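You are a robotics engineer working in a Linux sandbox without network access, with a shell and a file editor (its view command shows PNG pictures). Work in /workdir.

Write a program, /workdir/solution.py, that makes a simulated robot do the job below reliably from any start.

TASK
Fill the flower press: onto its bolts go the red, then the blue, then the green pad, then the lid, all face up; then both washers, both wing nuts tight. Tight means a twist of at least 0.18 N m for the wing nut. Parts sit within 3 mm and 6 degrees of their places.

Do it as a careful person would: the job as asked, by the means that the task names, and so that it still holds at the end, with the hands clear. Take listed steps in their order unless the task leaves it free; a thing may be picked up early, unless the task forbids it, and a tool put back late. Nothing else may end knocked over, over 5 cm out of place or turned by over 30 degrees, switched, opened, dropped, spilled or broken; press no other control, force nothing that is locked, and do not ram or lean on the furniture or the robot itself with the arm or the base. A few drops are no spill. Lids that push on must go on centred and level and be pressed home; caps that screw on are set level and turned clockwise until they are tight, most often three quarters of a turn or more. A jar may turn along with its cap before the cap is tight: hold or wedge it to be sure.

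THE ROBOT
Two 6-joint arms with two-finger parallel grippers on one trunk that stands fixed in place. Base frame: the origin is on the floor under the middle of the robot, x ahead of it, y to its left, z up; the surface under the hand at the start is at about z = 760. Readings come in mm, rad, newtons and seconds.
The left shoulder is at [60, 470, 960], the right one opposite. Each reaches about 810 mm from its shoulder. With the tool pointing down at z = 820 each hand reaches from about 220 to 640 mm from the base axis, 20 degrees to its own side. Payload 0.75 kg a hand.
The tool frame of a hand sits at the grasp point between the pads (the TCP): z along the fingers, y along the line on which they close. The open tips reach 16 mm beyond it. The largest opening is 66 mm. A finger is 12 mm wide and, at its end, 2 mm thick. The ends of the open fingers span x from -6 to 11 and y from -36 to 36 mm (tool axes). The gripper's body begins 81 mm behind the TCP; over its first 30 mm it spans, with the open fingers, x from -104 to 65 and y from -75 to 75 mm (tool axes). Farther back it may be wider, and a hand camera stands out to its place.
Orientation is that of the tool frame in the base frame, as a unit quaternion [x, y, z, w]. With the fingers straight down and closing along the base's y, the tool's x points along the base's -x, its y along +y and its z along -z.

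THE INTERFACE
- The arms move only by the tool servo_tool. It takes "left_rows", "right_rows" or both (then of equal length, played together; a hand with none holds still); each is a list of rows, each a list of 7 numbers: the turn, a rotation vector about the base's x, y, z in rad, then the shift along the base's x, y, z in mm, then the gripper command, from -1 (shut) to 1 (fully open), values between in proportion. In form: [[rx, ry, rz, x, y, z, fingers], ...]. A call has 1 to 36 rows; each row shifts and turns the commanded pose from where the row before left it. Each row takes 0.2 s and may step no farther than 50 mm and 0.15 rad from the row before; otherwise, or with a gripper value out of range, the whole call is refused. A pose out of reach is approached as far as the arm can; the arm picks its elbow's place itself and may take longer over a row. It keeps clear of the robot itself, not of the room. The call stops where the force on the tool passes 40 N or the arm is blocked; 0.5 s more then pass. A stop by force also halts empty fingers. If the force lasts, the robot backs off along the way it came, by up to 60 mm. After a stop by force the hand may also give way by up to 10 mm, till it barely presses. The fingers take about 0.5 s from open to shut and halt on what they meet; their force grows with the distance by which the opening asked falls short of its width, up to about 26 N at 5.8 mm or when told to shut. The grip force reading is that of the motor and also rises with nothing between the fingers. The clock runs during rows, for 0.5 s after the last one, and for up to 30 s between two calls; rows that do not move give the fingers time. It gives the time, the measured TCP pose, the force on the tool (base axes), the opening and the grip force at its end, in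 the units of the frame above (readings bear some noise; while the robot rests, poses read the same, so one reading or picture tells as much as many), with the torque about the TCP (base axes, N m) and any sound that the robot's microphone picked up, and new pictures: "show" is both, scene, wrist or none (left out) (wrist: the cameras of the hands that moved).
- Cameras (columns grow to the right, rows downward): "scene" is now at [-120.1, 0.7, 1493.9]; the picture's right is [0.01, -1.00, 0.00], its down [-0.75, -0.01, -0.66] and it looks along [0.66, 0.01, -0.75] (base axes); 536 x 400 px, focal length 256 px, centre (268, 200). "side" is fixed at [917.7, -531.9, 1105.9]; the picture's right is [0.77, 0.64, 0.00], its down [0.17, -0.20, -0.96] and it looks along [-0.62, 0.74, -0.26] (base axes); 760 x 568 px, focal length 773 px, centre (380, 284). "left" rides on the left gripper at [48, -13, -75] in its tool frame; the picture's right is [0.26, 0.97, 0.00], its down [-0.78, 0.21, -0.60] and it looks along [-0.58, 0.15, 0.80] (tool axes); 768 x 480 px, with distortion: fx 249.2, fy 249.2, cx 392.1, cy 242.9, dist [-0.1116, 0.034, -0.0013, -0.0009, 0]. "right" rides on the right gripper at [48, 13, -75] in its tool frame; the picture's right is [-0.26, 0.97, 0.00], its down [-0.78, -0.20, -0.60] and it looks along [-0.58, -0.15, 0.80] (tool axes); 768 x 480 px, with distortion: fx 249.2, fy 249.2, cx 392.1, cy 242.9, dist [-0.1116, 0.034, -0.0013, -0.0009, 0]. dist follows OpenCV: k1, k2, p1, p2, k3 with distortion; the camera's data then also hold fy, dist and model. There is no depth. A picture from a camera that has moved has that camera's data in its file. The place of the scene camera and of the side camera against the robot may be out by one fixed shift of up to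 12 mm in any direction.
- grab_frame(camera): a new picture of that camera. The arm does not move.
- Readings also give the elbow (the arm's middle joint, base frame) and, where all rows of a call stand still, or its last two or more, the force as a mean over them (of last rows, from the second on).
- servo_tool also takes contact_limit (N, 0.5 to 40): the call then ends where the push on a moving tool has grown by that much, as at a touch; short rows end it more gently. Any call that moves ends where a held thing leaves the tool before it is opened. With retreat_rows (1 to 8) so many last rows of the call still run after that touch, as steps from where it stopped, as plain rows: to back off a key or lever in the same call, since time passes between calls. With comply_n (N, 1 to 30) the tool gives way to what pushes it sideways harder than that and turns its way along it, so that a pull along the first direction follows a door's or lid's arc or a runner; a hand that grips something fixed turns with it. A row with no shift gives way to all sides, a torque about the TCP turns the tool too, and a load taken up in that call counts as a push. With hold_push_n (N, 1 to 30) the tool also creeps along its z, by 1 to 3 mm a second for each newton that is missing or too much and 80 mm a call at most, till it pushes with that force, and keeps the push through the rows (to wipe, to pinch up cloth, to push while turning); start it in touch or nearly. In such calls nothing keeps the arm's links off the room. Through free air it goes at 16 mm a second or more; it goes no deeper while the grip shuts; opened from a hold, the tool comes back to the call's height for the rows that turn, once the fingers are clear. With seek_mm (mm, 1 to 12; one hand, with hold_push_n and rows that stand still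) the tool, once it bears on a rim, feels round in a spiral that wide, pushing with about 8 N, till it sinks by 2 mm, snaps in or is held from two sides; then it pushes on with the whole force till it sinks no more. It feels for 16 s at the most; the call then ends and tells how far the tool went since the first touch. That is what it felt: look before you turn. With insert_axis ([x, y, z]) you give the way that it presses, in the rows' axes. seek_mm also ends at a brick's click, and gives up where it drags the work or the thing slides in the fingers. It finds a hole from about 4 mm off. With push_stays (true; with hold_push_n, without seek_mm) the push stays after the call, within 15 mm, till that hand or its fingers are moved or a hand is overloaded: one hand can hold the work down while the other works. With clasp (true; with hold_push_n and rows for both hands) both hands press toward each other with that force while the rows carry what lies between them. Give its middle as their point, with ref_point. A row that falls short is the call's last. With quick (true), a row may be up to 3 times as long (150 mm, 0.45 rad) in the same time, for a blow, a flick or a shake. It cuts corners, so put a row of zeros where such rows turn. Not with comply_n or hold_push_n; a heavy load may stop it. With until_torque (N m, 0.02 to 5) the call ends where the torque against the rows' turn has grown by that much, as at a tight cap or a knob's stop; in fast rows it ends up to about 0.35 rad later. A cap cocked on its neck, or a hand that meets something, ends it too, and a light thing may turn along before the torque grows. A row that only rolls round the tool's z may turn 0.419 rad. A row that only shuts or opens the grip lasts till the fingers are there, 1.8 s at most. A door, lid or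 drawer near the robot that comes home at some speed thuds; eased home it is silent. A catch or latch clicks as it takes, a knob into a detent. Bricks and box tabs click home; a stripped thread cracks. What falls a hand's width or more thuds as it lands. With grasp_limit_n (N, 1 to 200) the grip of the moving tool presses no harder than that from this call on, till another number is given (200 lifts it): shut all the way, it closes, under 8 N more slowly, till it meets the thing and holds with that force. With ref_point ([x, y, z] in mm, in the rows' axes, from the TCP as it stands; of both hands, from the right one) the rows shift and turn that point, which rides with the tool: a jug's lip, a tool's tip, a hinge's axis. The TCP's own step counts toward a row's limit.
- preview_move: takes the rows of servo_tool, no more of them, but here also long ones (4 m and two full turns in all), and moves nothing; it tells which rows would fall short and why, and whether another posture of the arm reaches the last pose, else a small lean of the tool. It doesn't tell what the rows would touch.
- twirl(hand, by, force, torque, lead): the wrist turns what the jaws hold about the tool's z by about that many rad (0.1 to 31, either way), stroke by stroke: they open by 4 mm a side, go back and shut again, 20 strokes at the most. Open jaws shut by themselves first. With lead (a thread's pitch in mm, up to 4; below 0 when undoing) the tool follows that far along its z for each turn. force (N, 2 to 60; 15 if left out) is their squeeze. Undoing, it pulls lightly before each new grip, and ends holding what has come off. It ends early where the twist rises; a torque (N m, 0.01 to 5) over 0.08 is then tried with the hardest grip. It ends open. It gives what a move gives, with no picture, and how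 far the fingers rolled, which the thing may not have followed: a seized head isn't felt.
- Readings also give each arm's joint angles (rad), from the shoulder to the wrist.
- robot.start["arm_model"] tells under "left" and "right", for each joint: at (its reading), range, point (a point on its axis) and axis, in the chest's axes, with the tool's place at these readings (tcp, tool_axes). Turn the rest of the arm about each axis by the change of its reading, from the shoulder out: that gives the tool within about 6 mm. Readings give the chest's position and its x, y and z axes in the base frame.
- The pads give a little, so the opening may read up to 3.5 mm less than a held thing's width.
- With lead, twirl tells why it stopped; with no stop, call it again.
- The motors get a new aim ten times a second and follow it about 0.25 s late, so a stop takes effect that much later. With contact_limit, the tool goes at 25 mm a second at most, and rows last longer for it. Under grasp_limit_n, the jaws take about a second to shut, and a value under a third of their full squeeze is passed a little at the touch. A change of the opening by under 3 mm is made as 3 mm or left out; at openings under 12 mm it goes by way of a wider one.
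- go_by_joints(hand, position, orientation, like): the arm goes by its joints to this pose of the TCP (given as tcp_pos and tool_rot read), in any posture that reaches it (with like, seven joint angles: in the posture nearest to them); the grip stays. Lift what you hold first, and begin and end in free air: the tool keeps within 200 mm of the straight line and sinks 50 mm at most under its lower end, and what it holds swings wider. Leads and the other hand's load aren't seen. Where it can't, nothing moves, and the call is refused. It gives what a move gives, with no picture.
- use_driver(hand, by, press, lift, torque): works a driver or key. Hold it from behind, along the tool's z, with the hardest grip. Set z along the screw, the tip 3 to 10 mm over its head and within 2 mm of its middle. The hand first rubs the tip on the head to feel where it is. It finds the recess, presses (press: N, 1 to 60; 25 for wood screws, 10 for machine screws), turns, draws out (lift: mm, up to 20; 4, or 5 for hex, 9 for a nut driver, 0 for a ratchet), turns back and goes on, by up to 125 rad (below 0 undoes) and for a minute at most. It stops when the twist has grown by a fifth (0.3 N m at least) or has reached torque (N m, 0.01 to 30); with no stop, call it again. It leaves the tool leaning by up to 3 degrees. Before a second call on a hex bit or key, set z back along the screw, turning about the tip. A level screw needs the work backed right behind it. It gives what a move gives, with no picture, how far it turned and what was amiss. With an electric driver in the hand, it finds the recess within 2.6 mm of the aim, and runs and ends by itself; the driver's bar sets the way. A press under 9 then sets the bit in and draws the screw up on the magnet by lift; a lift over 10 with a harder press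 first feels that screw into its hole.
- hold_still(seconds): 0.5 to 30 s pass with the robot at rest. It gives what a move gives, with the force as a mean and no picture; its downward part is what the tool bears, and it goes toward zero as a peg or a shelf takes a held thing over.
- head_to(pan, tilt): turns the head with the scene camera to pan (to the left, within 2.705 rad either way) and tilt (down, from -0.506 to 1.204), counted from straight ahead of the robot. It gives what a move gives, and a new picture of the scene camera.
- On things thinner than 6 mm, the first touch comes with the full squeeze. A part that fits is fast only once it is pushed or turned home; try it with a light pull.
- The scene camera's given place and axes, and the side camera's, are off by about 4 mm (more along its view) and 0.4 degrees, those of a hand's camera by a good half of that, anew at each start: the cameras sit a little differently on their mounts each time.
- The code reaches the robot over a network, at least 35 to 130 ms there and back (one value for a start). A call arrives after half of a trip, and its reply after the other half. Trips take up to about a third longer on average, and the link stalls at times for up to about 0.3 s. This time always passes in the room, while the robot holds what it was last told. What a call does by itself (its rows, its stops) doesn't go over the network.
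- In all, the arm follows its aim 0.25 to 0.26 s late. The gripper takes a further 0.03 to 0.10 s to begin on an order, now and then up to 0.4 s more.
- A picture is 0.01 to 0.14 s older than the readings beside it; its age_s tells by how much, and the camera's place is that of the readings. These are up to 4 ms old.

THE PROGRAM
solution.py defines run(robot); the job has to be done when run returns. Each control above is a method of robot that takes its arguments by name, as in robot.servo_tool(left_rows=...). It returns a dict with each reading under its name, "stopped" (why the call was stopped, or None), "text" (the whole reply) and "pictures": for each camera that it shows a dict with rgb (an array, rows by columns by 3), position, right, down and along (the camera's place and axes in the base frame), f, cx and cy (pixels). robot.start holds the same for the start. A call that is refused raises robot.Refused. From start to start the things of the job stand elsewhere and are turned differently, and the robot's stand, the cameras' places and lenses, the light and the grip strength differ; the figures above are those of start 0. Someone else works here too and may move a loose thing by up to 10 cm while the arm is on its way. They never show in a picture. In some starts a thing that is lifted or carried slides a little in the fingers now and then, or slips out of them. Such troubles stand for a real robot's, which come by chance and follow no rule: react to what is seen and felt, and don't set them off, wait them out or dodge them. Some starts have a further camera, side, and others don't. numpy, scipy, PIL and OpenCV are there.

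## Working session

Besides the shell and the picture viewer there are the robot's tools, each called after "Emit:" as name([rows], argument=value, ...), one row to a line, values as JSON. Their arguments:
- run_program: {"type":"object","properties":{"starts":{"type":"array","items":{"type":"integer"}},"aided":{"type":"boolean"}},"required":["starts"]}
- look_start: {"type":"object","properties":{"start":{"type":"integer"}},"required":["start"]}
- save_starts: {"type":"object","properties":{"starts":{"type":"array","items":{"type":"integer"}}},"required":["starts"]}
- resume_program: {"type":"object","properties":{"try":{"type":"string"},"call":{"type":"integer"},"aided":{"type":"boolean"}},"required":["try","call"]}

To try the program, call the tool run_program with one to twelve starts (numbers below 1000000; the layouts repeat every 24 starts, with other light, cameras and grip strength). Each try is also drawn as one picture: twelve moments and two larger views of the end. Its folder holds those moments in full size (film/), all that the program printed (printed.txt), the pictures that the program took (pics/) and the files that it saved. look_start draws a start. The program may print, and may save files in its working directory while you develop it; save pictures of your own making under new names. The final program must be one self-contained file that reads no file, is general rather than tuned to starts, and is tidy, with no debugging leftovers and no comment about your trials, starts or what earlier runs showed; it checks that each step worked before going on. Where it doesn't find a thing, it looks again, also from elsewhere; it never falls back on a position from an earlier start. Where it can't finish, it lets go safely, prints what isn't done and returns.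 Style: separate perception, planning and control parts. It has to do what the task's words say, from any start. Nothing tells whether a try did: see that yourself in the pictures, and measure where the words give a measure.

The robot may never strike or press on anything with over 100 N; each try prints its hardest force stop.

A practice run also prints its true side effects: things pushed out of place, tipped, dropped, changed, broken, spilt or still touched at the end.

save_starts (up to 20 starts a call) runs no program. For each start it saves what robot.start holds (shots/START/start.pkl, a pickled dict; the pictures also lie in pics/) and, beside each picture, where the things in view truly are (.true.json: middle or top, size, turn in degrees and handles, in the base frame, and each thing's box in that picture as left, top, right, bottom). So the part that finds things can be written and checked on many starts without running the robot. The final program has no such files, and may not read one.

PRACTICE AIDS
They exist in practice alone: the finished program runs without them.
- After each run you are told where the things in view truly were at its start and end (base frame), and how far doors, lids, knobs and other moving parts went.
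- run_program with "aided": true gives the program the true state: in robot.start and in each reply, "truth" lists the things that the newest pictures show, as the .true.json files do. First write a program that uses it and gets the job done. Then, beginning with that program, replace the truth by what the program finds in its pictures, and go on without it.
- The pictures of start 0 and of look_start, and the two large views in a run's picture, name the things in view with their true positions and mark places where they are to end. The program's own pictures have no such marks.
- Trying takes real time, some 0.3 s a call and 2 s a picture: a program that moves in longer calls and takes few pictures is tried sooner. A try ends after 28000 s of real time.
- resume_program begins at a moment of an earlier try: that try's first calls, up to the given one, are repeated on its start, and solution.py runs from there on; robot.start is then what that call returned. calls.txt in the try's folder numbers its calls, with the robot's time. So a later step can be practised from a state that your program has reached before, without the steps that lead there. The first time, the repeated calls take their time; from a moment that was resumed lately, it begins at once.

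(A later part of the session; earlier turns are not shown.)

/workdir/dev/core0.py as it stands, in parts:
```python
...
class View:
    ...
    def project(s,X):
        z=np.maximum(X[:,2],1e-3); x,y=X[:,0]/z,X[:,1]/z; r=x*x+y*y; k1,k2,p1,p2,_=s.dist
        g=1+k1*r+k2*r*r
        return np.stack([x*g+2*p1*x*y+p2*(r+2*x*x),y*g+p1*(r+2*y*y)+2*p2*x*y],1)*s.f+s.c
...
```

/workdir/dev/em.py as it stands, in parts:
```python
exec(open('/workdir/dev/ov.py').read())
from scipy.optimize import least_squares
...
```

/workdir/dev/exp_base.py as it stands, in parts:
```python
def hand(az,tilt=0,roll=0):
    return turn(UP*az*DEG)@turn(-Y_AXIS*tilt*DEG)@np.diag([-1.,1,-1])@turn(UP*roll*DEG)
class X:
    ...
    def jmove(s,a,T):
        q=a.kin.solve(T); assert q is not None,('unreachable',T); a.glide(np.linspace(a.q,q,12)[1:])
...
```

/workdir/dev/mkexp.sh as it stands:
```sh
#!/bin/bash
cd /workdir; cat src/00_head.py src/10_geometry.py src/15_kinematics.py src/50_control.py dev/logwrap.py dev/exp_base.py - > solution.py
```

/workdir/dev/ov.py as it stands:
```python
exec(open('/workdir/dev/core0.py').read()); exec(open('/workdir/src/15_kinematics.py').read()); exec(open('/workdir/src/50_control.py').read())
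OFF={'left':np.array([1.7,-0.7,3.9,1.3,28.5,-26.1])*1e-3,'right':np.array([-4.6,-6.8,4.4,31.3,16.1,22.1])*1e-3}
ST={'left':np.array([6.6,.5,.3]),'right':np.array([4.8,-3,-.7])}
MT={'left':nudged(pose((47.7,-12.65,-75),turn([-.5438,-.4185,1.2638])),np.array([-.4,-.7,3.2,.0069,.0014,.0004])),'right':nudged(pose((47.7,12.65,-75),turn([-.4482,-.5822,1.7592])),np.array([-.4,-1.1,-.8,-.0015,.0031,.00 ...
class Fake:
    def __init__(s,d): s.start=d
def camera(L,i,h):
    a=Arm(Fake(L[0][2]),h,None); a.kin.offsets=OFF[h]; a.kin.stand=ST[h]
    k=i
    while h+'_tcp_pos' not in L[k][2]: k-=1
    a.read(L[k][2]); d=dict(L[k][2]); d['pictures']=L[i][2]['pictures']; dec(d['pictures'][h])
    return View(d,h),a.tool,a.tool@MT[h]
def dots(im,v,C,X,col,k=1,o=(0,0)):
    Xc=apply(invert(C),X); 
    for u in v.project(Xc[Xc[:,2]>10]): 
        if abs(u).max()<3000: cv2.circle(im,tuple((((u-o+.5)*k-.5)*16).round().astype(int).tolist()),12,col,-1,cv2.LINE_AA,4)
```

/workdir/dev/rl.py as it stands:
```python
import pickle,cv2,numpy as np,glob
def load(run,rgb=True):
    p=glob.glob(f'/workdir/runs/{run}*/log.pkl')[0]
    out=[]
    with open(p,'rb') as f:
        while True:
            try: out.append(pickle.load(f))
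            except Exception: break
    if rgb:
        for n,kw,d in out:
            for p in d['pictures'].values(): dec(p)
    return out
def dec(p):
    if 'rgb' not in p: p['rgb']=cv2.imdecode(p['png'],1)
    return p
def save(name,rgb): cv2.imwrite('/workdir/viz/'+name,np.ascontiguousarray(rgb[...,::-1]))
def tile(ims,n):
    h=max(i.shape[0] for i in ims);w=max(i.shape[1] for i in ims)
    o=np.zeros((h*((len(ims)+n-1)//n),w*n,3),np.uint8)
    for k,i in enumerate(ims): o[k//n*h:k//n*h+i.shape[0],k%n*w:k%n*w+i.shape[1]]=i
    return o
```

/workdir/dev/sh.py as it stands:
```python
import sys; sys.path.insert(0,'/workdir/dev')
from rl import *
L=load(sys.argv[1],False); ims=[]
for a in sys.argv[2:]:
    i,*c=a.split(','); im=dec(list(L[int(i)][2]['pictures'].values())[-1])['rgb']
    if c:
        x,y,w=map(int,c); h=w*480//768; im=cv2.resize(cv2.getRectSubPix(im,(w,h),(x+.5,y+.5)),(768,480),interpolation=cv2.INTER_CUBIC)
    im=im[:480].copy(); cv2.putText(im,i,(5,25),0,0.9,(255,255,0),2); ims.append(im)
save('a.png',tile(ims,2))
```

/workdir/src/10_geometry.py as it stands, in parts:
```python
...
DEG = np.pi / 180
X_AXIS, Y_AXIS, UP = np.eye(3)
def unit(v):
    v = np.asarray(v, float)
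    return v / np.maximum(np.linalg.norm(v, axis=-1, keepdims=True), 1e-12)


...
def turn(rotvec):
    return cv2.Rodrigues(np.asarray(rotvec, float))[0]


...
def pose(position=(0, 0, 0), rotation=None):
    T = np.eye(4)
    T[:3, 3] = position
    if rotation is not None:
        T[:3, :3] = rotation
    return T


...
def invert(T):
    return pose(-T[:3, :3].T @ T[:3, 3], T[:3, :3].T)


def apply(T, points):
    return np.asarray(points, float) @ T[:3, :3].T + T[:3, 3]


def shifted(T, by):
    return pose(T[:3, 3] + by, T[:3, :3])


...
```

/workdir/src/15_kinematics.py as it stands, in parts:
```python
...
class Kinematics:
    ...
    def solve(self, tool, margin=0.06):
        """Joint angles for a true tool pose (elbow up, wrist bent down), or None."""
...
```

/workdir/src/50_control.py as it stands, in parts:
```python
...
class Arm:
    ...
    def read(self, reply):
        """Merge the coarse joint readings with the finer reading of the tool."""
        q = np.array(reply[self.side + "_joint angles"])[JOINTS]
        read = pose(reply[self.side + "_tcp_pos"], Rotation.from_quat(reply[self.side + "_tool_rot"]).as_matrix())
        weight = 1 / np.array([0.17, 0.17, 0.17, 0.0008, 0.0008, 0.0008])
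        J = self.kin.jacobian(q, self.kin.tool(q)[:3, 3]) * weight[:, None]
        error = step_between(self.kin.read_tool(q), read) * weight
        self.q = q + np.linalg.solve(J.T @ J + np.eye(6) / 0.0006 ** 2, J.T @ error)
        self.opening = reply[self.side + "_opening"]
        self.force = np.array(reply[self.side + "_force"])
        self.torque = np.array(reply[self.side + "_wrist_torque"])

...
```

```bash
cd /workdir; head -40 runs/010_start0/printed.txt; python3 dev/sh.py 010 4 9 14 18,440,250,300 90 97,440,280,300 120 122,440,280,300
```

```text
snap 4 left [('ess base', [499.0, 78.0, 794.0], -88.0, 0), ('k washer', [511.0, 203.0, 763.0], 162.0, 0), ('k washer', [487.0, -73.0, 763.0], 23.0, 0)]
snap 8 left []
  move [511.2 203.2 777.5] first [-1.5 -2.1 -1.8  1.2 -1.1  1.1] after 6 [-1.6  0.  -2.3 -0.2 -8.7  1.6]
washer 18.6 ([512.0, 203.0, 764.0], 162.0, 0)
snap 18 left []
  move [494.6 154.3 851.5] first [ 1.2  1.5  1.6  0.7 -4.9 -2.2] after 3 [-0.1 -0.1 -1.1 -5.9  4.  -1.2]
snap 23 left []
(2.5, 0) 2 [ 0.3  0.1  0.  -7.3  1.2 -1.6] [ 2.4 -1.5  0. ] ([493.0, 156.0, 832.0], 161.0, 1)
(2.5, 0) -1 [ 0.1  0.5 -2.9 -5.6  1.5 -1.9] [ 0.   0.2 -0.3] ([494.0, 156.0, 832.0], 161.0, 1)
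(2.5, 0) -4 [-0.3  0.1 -5.1 -9.9  3.8 -1.7] [-3.3  2.4  0.9] ([494.0, 156.0, 832.0], 161.0, 6)
(2.5, 0) -7 [ -0.3  -1.4  -2.1 -17.3  -3.5  -2.5] [-1.8  1.9  0.1] ([494.0, 157.0, 826.0], 161.0, 56)
snap 28 left [('ess base', [499.0, 76.0, 794.0], -88.0, 0)]
snap 32 left []
(0, 2.5) 2 [ 0.5 -0.4  2.7 -9.7 -6.6 -1.6] [ 3.1 -1.5  0.3] ([496.0, 155.0, 830.0], 162.0, 56)
(0, 2.5) -1 [ 0.6 -0.3  0.2 -7.9 -6.1 -1.9] [ 0.1 -0.6  1.3] ([497.0, 155.0, 830.0], 162.0, 56)
(0, 2.5) -4 [ 0.2 -0.4 -2.5 -9.8 -4.8 -1.2] [-2.   1.1  0.1] ([497.0, 155.0, 830.0], 162.0, 56)
(0, 2.5) -7 [-0.4 -0.8 -4.4 -4.7  5.6 -0.4] [-1.4  1.9  3.5] ([497.0, 156.0, 829.0], 161.0, 57)
snap 37 left [('ess base', [500.0, 75.0, 795.0], -88.0, 1)]
  move [495.  153.6 851.5] first [-0.6 -0.1 -1.   2.   3.6  1.4] after 6 [-1.1  0.2 -0.   2.6  3.5  1.1]
snap 46 left []
(1.7, 0) 2 [ 0.3 -0.   0.1 -0.7 -6.7  1. ] [-2.8  0.8 -0.9] ([494.0, 155.0, 833.0], 161.0, 57)
(1.7, 0) -1 [-0.9  0.7 -1.1  1.1 -3.2  0.4] [ 2.1 -1.4 -0.4] ([495.0, 154.0, 831.0], 161.0, 57)
(1.7, 0) -4 [  0.   -0.1  -0.5  -6.7 -11.2   1.6] [-2.2  1.1 -1.4] ([494.0, 155.0, 828.0], 161.0, 57)
(1.7, 0) -7 [-1.   0.6 -3.8 -3.1 -7.3  0.7] [-0.5  0.1  2.2] ([495.0, 155.0, 828.0], 161.0, 57)
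snap 51 left [('ess base', [500.0, 75.0, 794.0], -88.0, 0)]
snap 54 left []
(0, 1.7) 2 [-0.1 -0.2 -0.1 -3.4 -1.6  1.7] [-1.8  1.  -1.2] ([496.0, 155.0, 833.0], 161.0, 57)
(0, 1.7) -1 [ 0.7  0.1  1.  -5.1 -8.7  1.4] [-3.   1.9 -1.5] ([496.0, 154.0, 829.0], 161.0, 57)
(0, 1.7) -4 [-0.2  0.5 -1.6 -3.9 -4.9  1.7] [-0.1 -0.6 -0.8] ([497.0, 154.0, 829.0], 161.0, 57)
(0, 1.7) -7 [-0.5  1.5 -4.   0.9 -1.6  2.9] [ 0.3 -0.4  6.7] ([497.0, 153.0, 829.0], 161.0, 57)
snap 59 left [('ess base', [500.0, 75.0, 794.0], -88.0, 0)]
snap 63 left []
(1, 0) 2 [ 0.1 -0.5  0.5 -6.6 -5.8  2.4] [-1.9  1.6 -1.3] ([494.0, 155.0, 833.0], 161.0, 57)
(1, 0) -1 [-0.2  0.7 -0.8 -2.2 -4.5 -0.2] [ 0.6 -0.6  0.4] ([494.0, 154.0, 831.0], 161.0, 57)
(1, 0) -4 [-0.1 -0.6 -0.6 -9.9 -7.4  1.6] [-3.5  1.4 -0.6] ([494.0, 155.0, 828.0], 161.0, 56)
(1, 0) -7 [-0.4  0.1 -3.1 -4.5 -3.9  0.5] [-1.7  2.1  2.5] ([495.0, 154.0, 828.0], 160.0, 57)
snap 68 left [('ess base', [500.0, 75.0, 794.0], -88.0, 0)]
snap 71 left []
(0, 1) 2 [ 0.6 -0.5  2.6 -7.6 -8.9  1.7] [ 2.1 -1.8 -0.7] ([495.0, 155.0, 831.0], 160.0, 57)
(0, 1) -1 [-0.4  0.3 -0.4 -3.7 -3.7  1. ] [ 4.8 -2.4  0. ] ([496.0, 154.0, 831.0], 160.0, 57)Traceback (most recent call last):
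  File "/workdir/dev/sh.py", line 5, in <module>
    i,*c=a.split(','); im=dec(list(L[int(i)][2]['pictures'].values())[-1])['rgb']
                              ~~~~~~~~~~~~~~~~~~~~~~~~~~~~~~~~~~~~~~~^^^^
IndexError: list index out of range
```

```bash
cd /workdir; python3 dev/sh.py 010 4 8,440,250,300 23,440,250,300 90,440,250,300 97,440,280,300 120,560,380,400 122,440,280,300 137,440,200,300
```

```text
(no output)
```

View /workdir/viz/a.png

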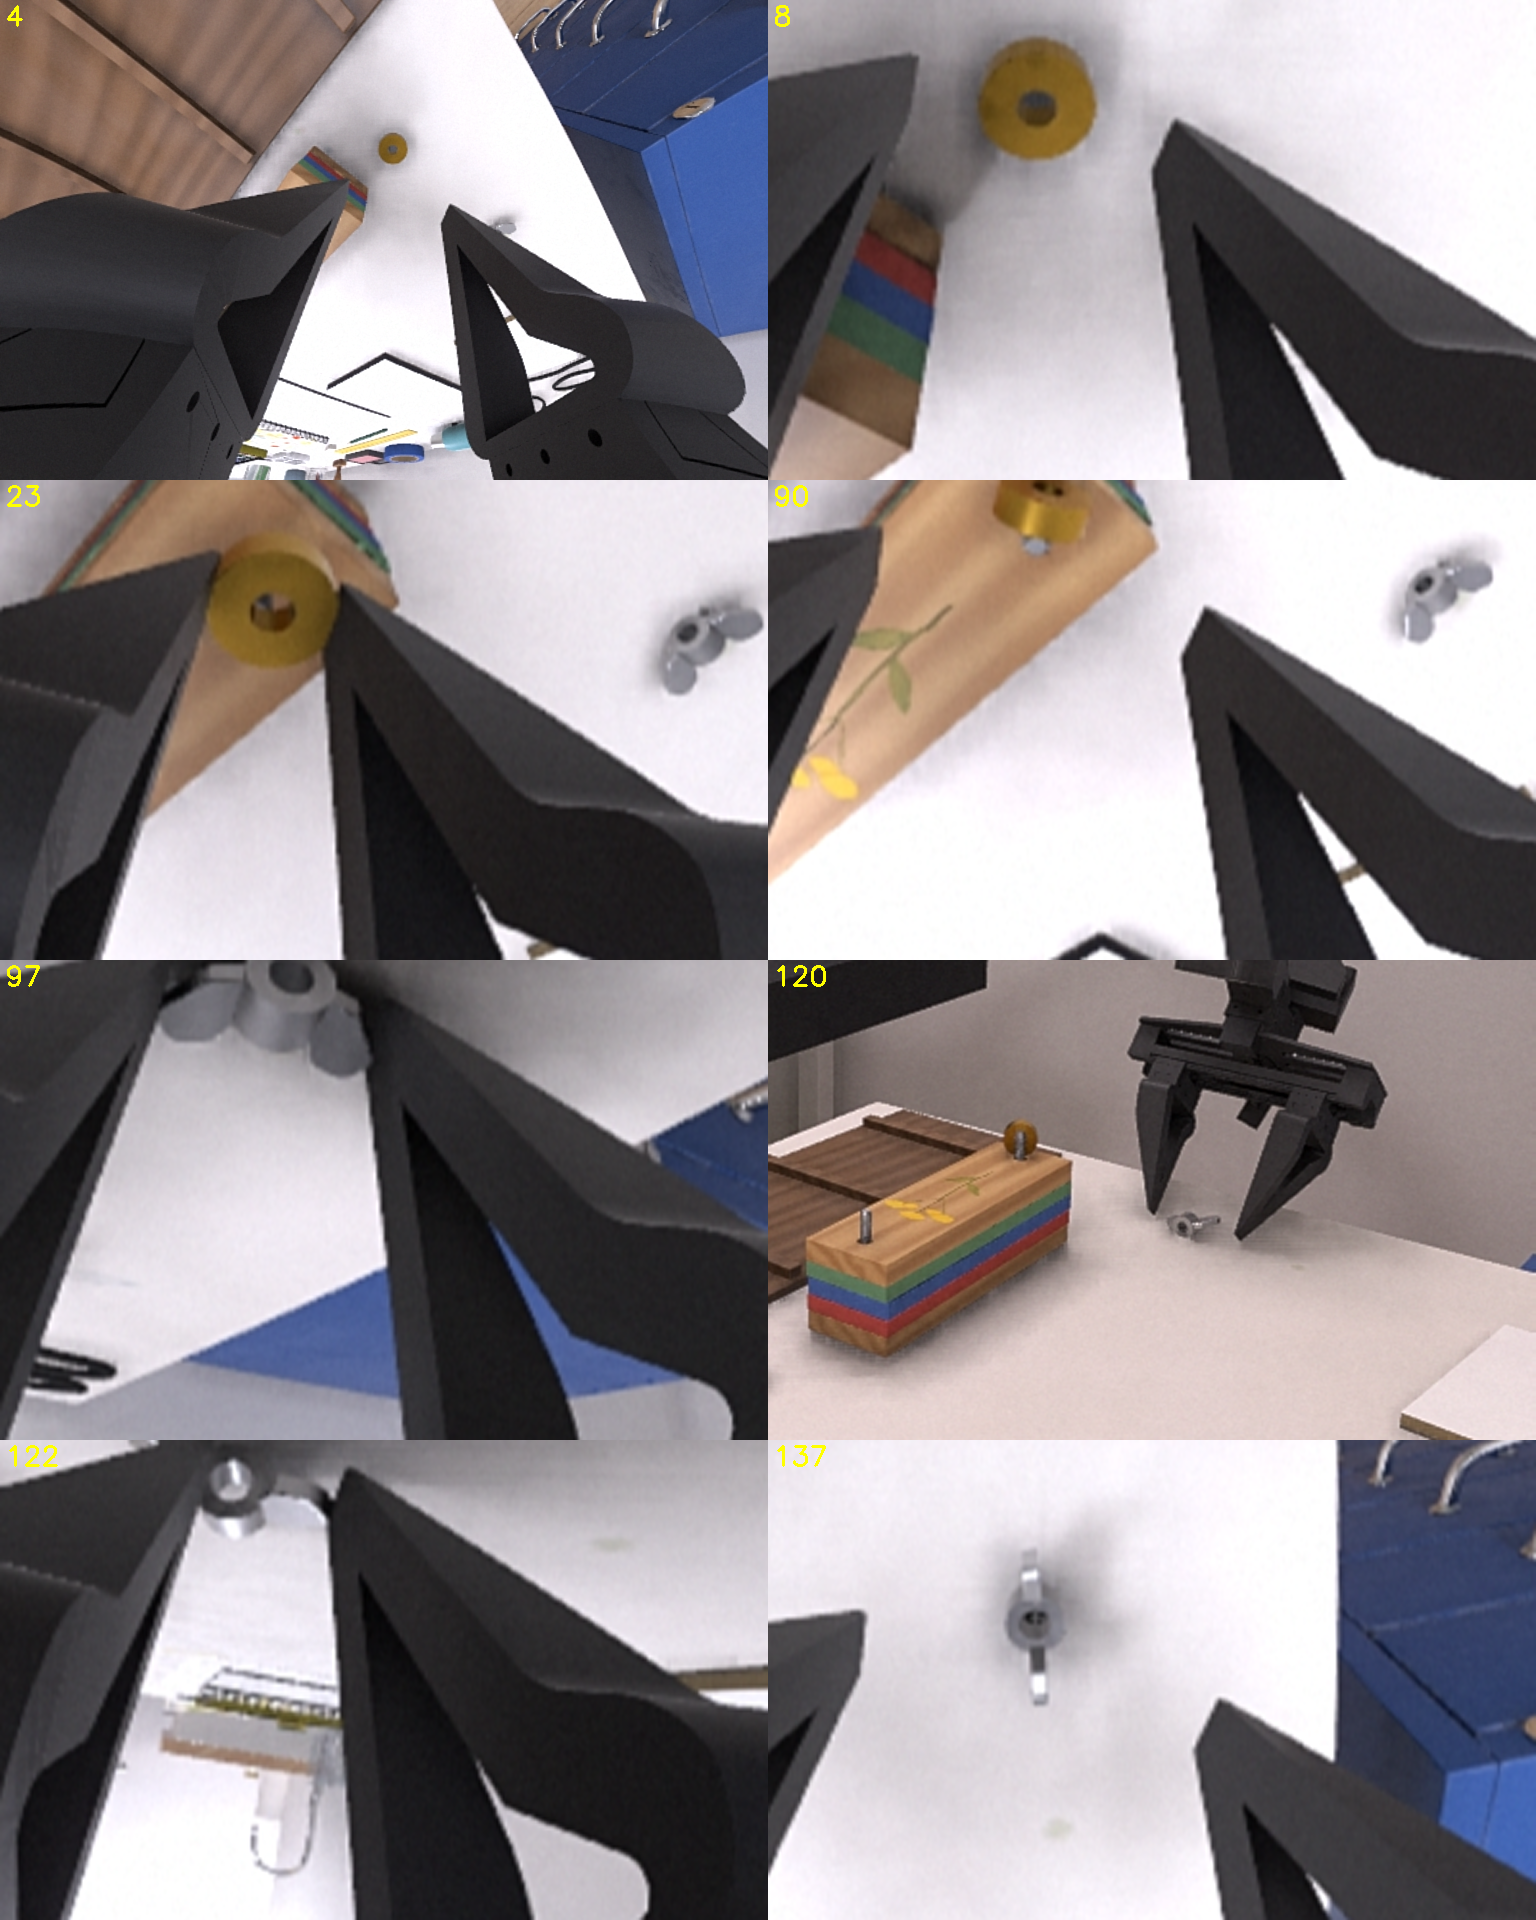

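```bash
cd /workdir; cat > /tmp/f.py <<'E'
exec(open('/workdir/dev/ov.py').read())
from scipy.optimize import minimize
L=load('005',False)
D=[]
for h,idx in (('left',(22,27,29,31,33)),('right',(49,55,57,59,61))):
    for i in idx:
        v,T,C=camera(L,i,h); op=v.d[h+'_opening']
        y=cv2.GaussianBlur(cv2.cvtColor(v.rgb.astype(np.float32),cv2.COLOR_RGB2YCrCb),(0,0),1.0)
        dark=((y[...,0]<100)&(np.hypot(y[...,1],y[...,2])<6)).astype(np.uint8)
        dark=cv2.morphologyEx(dark,cv2.MORPH_OPEN,np.ones((3,3)))
        D.append((v,h,op,dark))
# carve
gx,gy,gz=np.meshgrid(np.arange(-40,40.1,.5),np.arange(0.25,60,.5),np.arange(-75,18,3.),indexing='ij')
keep=np.ones(gx.size,bool)
for v,h,op,dark in D:
    dd=cv2.dilate(dark,np.ones((3,3)))
    for s in (-1,1):
      for m in (-1,1):
        P=np.stack([m*gx.ravel(),s*(gy.ravel()+op/2),gz.ravel()],1); X=apply(invert(MT[h]),P)
        u=np.clip(v.project(X),-1e4,1e4).round().astype(int); k=(X[:,2]>3)&(u[:,0]>=0)&(u[:,0]<768)&(u[:,1]>=0)&(u[:,1]<480)
        keep[k]&=dd[u[k,1],u[k,0]]>0
keep=keep.reshape(gx.shape)
ims=[]
for k in range(gx.shape[2]):
    m=keep[:,:,k]
    if m.any(): print(gz[0,0,k],'x',gx[:,:,k][m].max(),'y',gy[:,:,k][m].min(),gy[:,:,k][m].max())
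    im=np.repeat((m*255).astype(np.uint8)[...,None],3,2).copy(); cv2.putText(im,str(gz[0,0,k]),(40,15),0,.5,(255,0,0),1); im[:,-1]=99; im[-1]=99; ims.append(im)
save('a.png',tile(ims,8)); save('b.png',tile([cv2.resize(d[0].rgb,None,fx=.5,fy=.5) for d in D],3))
E
python3 /tmp/f.py | paste - - -
```

```text
-75.0 x 40.0 y 0.25 59.75	-72.0 x 40.0 y 0.25 59.75	-69.0 x 40.0 y 0.75 59.75
-66.0 x 40.0 y 6.75 59.75	-63.0 x 40.0 y 6.75 59.75	-60.0 x 40.0 y 6.25 51.75
-57.0 x 40.0 y 5.75 51.75	-54.0 x 40.0 y 5.75 51.75	-51.0 x 40.0 y 5.25 51.75
-48.0 x 28.0 y 5.25 35.25	-45.0 x 26.0 y 4.75 28.75	-42.0 x 24.5 y 4.25 28.75
-39.0 x 23.5 y 4.25 28.25	-36.0 x 22.5 y 4.25 39.75	-33.0 x 22.0 y 3.75 39.75
-30.0 x 21.0 y 3.75 41.25	-27.0 x 20.0 y 3.25 41.75	-24.0 x 19.5 y 3.25 41.25
-21.0 x 18.5 y 2.75 41.25	-18.0 x 17.5 y 2.75 41.25	-15.0 x 17.0 y 2.25 40.75
-12.0 x 16.0 y 2.25 39.75	-9.0 x 15.0 y 2.25 27.75	-6.0 x 14.0 y 1.75 26.25
-3.0 x 13.0 y 1.25 24.25	0.0 x 12.5 y 1.25 22.25	3.0 x 11.5 y 1.25 20.75
6.0 x 10.5 y 0.75 18.75	9.0 x 9.5 y 0.75 16.25	12.0 x 8.5 y 0.75 14.25
15.0 x 7.0 y 0.25 12.75		
```

View /workdir/viz/a.png

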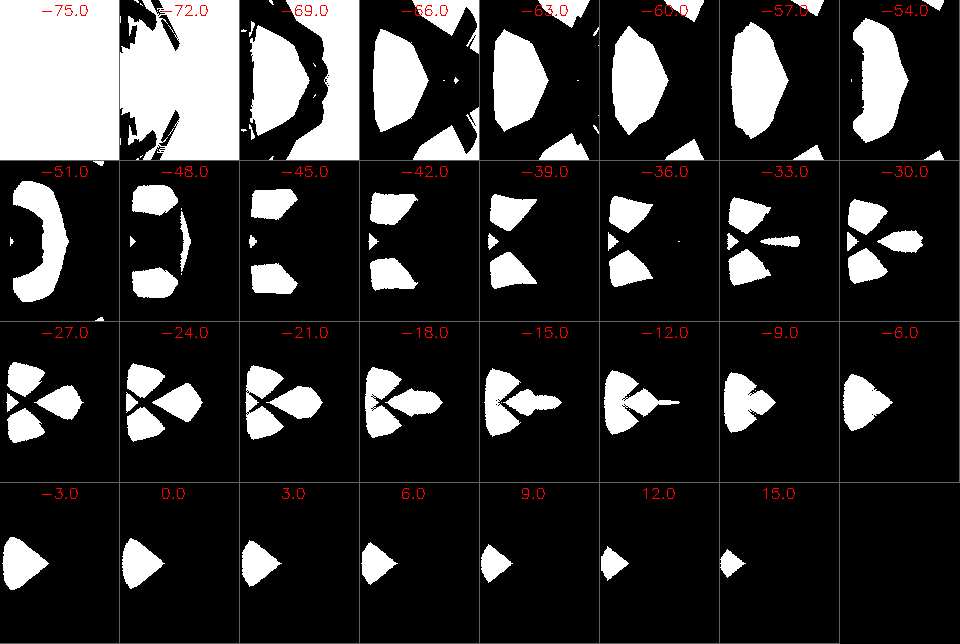

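View /workdir/viz/b.png

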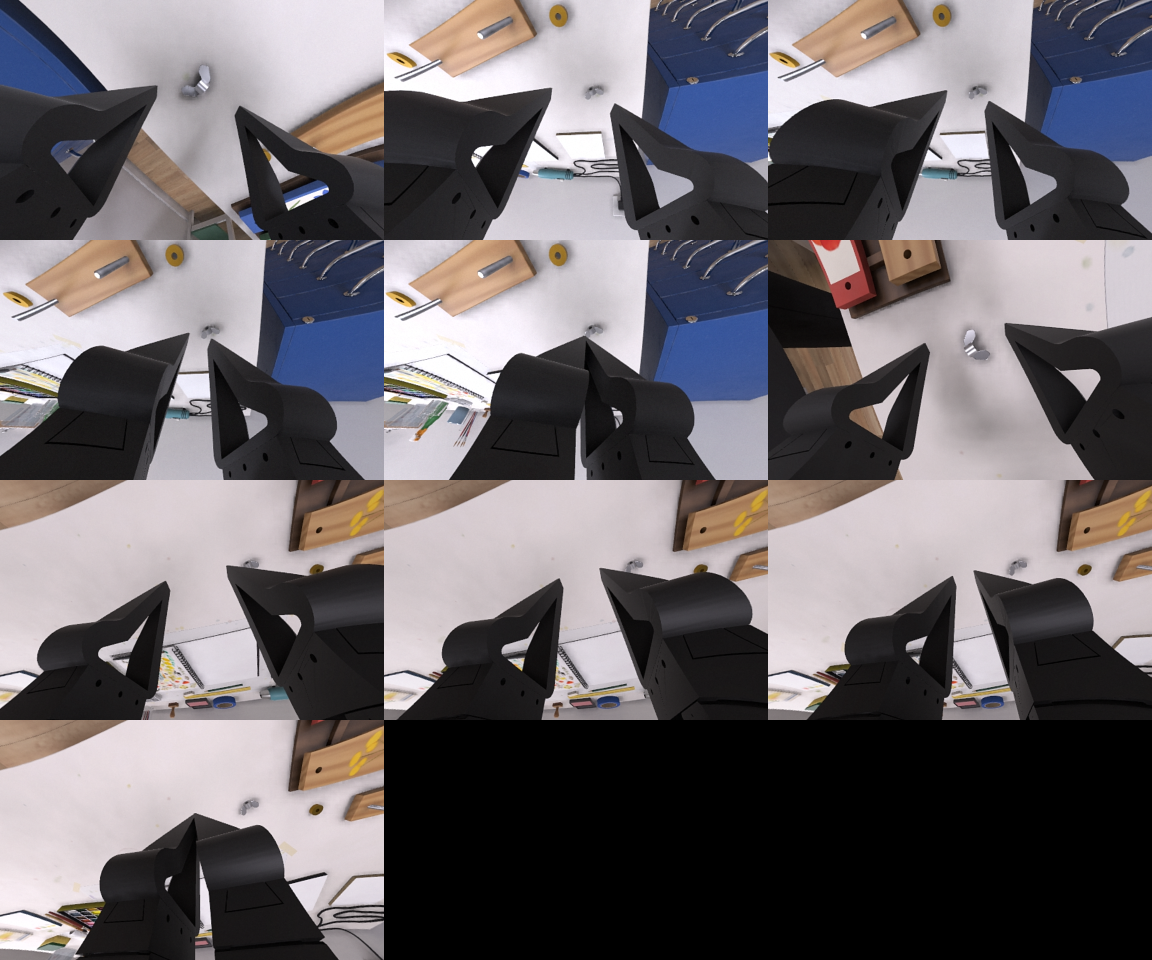

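```bash
cd /workdir; df -h . | tail -1; du -sh runs; dev/mkexp.sh <<'E'
def look_pose(a,p,dist,yaw,lean0=0,laz=None,gaze=(-.14,0,1)):
    cam=np.array([47.7,-12.65 if a.side=='left' else 12.65,-75]); p=np.array(p,float)
    out=unit((p-a.kin.shoulder)*[1,1,0])
    for lean in range(0,55,3):
        R=turn(np.cross(out,UP)*lean*DEG)@hand(yaw if laz is None else laz,lean0,0 if laz is None else laz-yaw)
        T=pose(p-R@(unit(gaze)*dist+cam),R)
        if a.kin.solve(T) is not None and a.kin.solve(shifted(T,out*15)) is not None: return T
def run(robot):
    x=X(robot); rng=np.random.default_rng(int(robot.start['left_tcp_pos'][0]*10))
    for a in x.A.values(): a.kin.offsets*=0; a.kin.stand*=0
    park={'left':pose((250,430,1000),hand(-10)),'right':pose((250,-430,1000),hand(10))}
    x.jmove(x.R,park['right'])
    things={}
    def look(a,*k,**kw):
        T=look_pose(a,*k,**kw)
        if T is None: return
        low=T[2,3]<865
        if low: x.jmove(a,shifted(T,UP*(865-T[2,3])))
        x.jmove(a,T); x.r.grab_frame(camera=a.side)
        if low: x.jmove(a,shifted(T,UP*(865-T[2,3])))
        for t in x.r.truth:
            if 'centre' in t: things[t['name'],tuple(t['centre'])]=t
    for a,s,pts in ((x.L,1,[(330,190),(330,0),(470,30),(470,220),(620,230),(620,40)]),(x.R,-1,[(330,-230),(330,-30),(470,-80),(470,-260),(600,-280),(600,-120)])):
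        for p in pts: look(a,(*p,760),240,0)
        red=[t for t in things.values() if 'poppy' in t['name']][0]['centre']; blue=[t for t in things.values() if 'cornfl' in t['name']][0]['centre']; base=[t for t in things.values() if 'base' in t['name']][0]['centre']
        c=blue if s>0 else red
        look(a,c,190,-120*s); look(a,c,190,50*s); look(a,c,200,-30*s,25,-120*s); look(a,c,200,20*s,25,50*s); look(a,base,200,-20*s,30)
        for t in list(things.values()):
            if t['name'] in('wing nut','thick washer') and t['centre'][1]*s>0:
                yaw=rng.uniform(-90,30)*s
                look(a,t['centre'],190,yaw)
                if t['name']=='wing nut': look(a,t['centre'],175,yaw+rng.choice([-70,70]))
                if np.hypot(t['centre'][0]-base[0],t['centre'][1]-base[1])>150: look(a,t['centre'],130,rng.uniform(-120,60)*s,gaze=(-.4,.1*s,1))
        x.jmove(a,park[a.side])
    x.r.grab_frame(camera='scene')
E
```

```text
/dev/vda        252G  1.8G   80G   3% /
191M	runs
```

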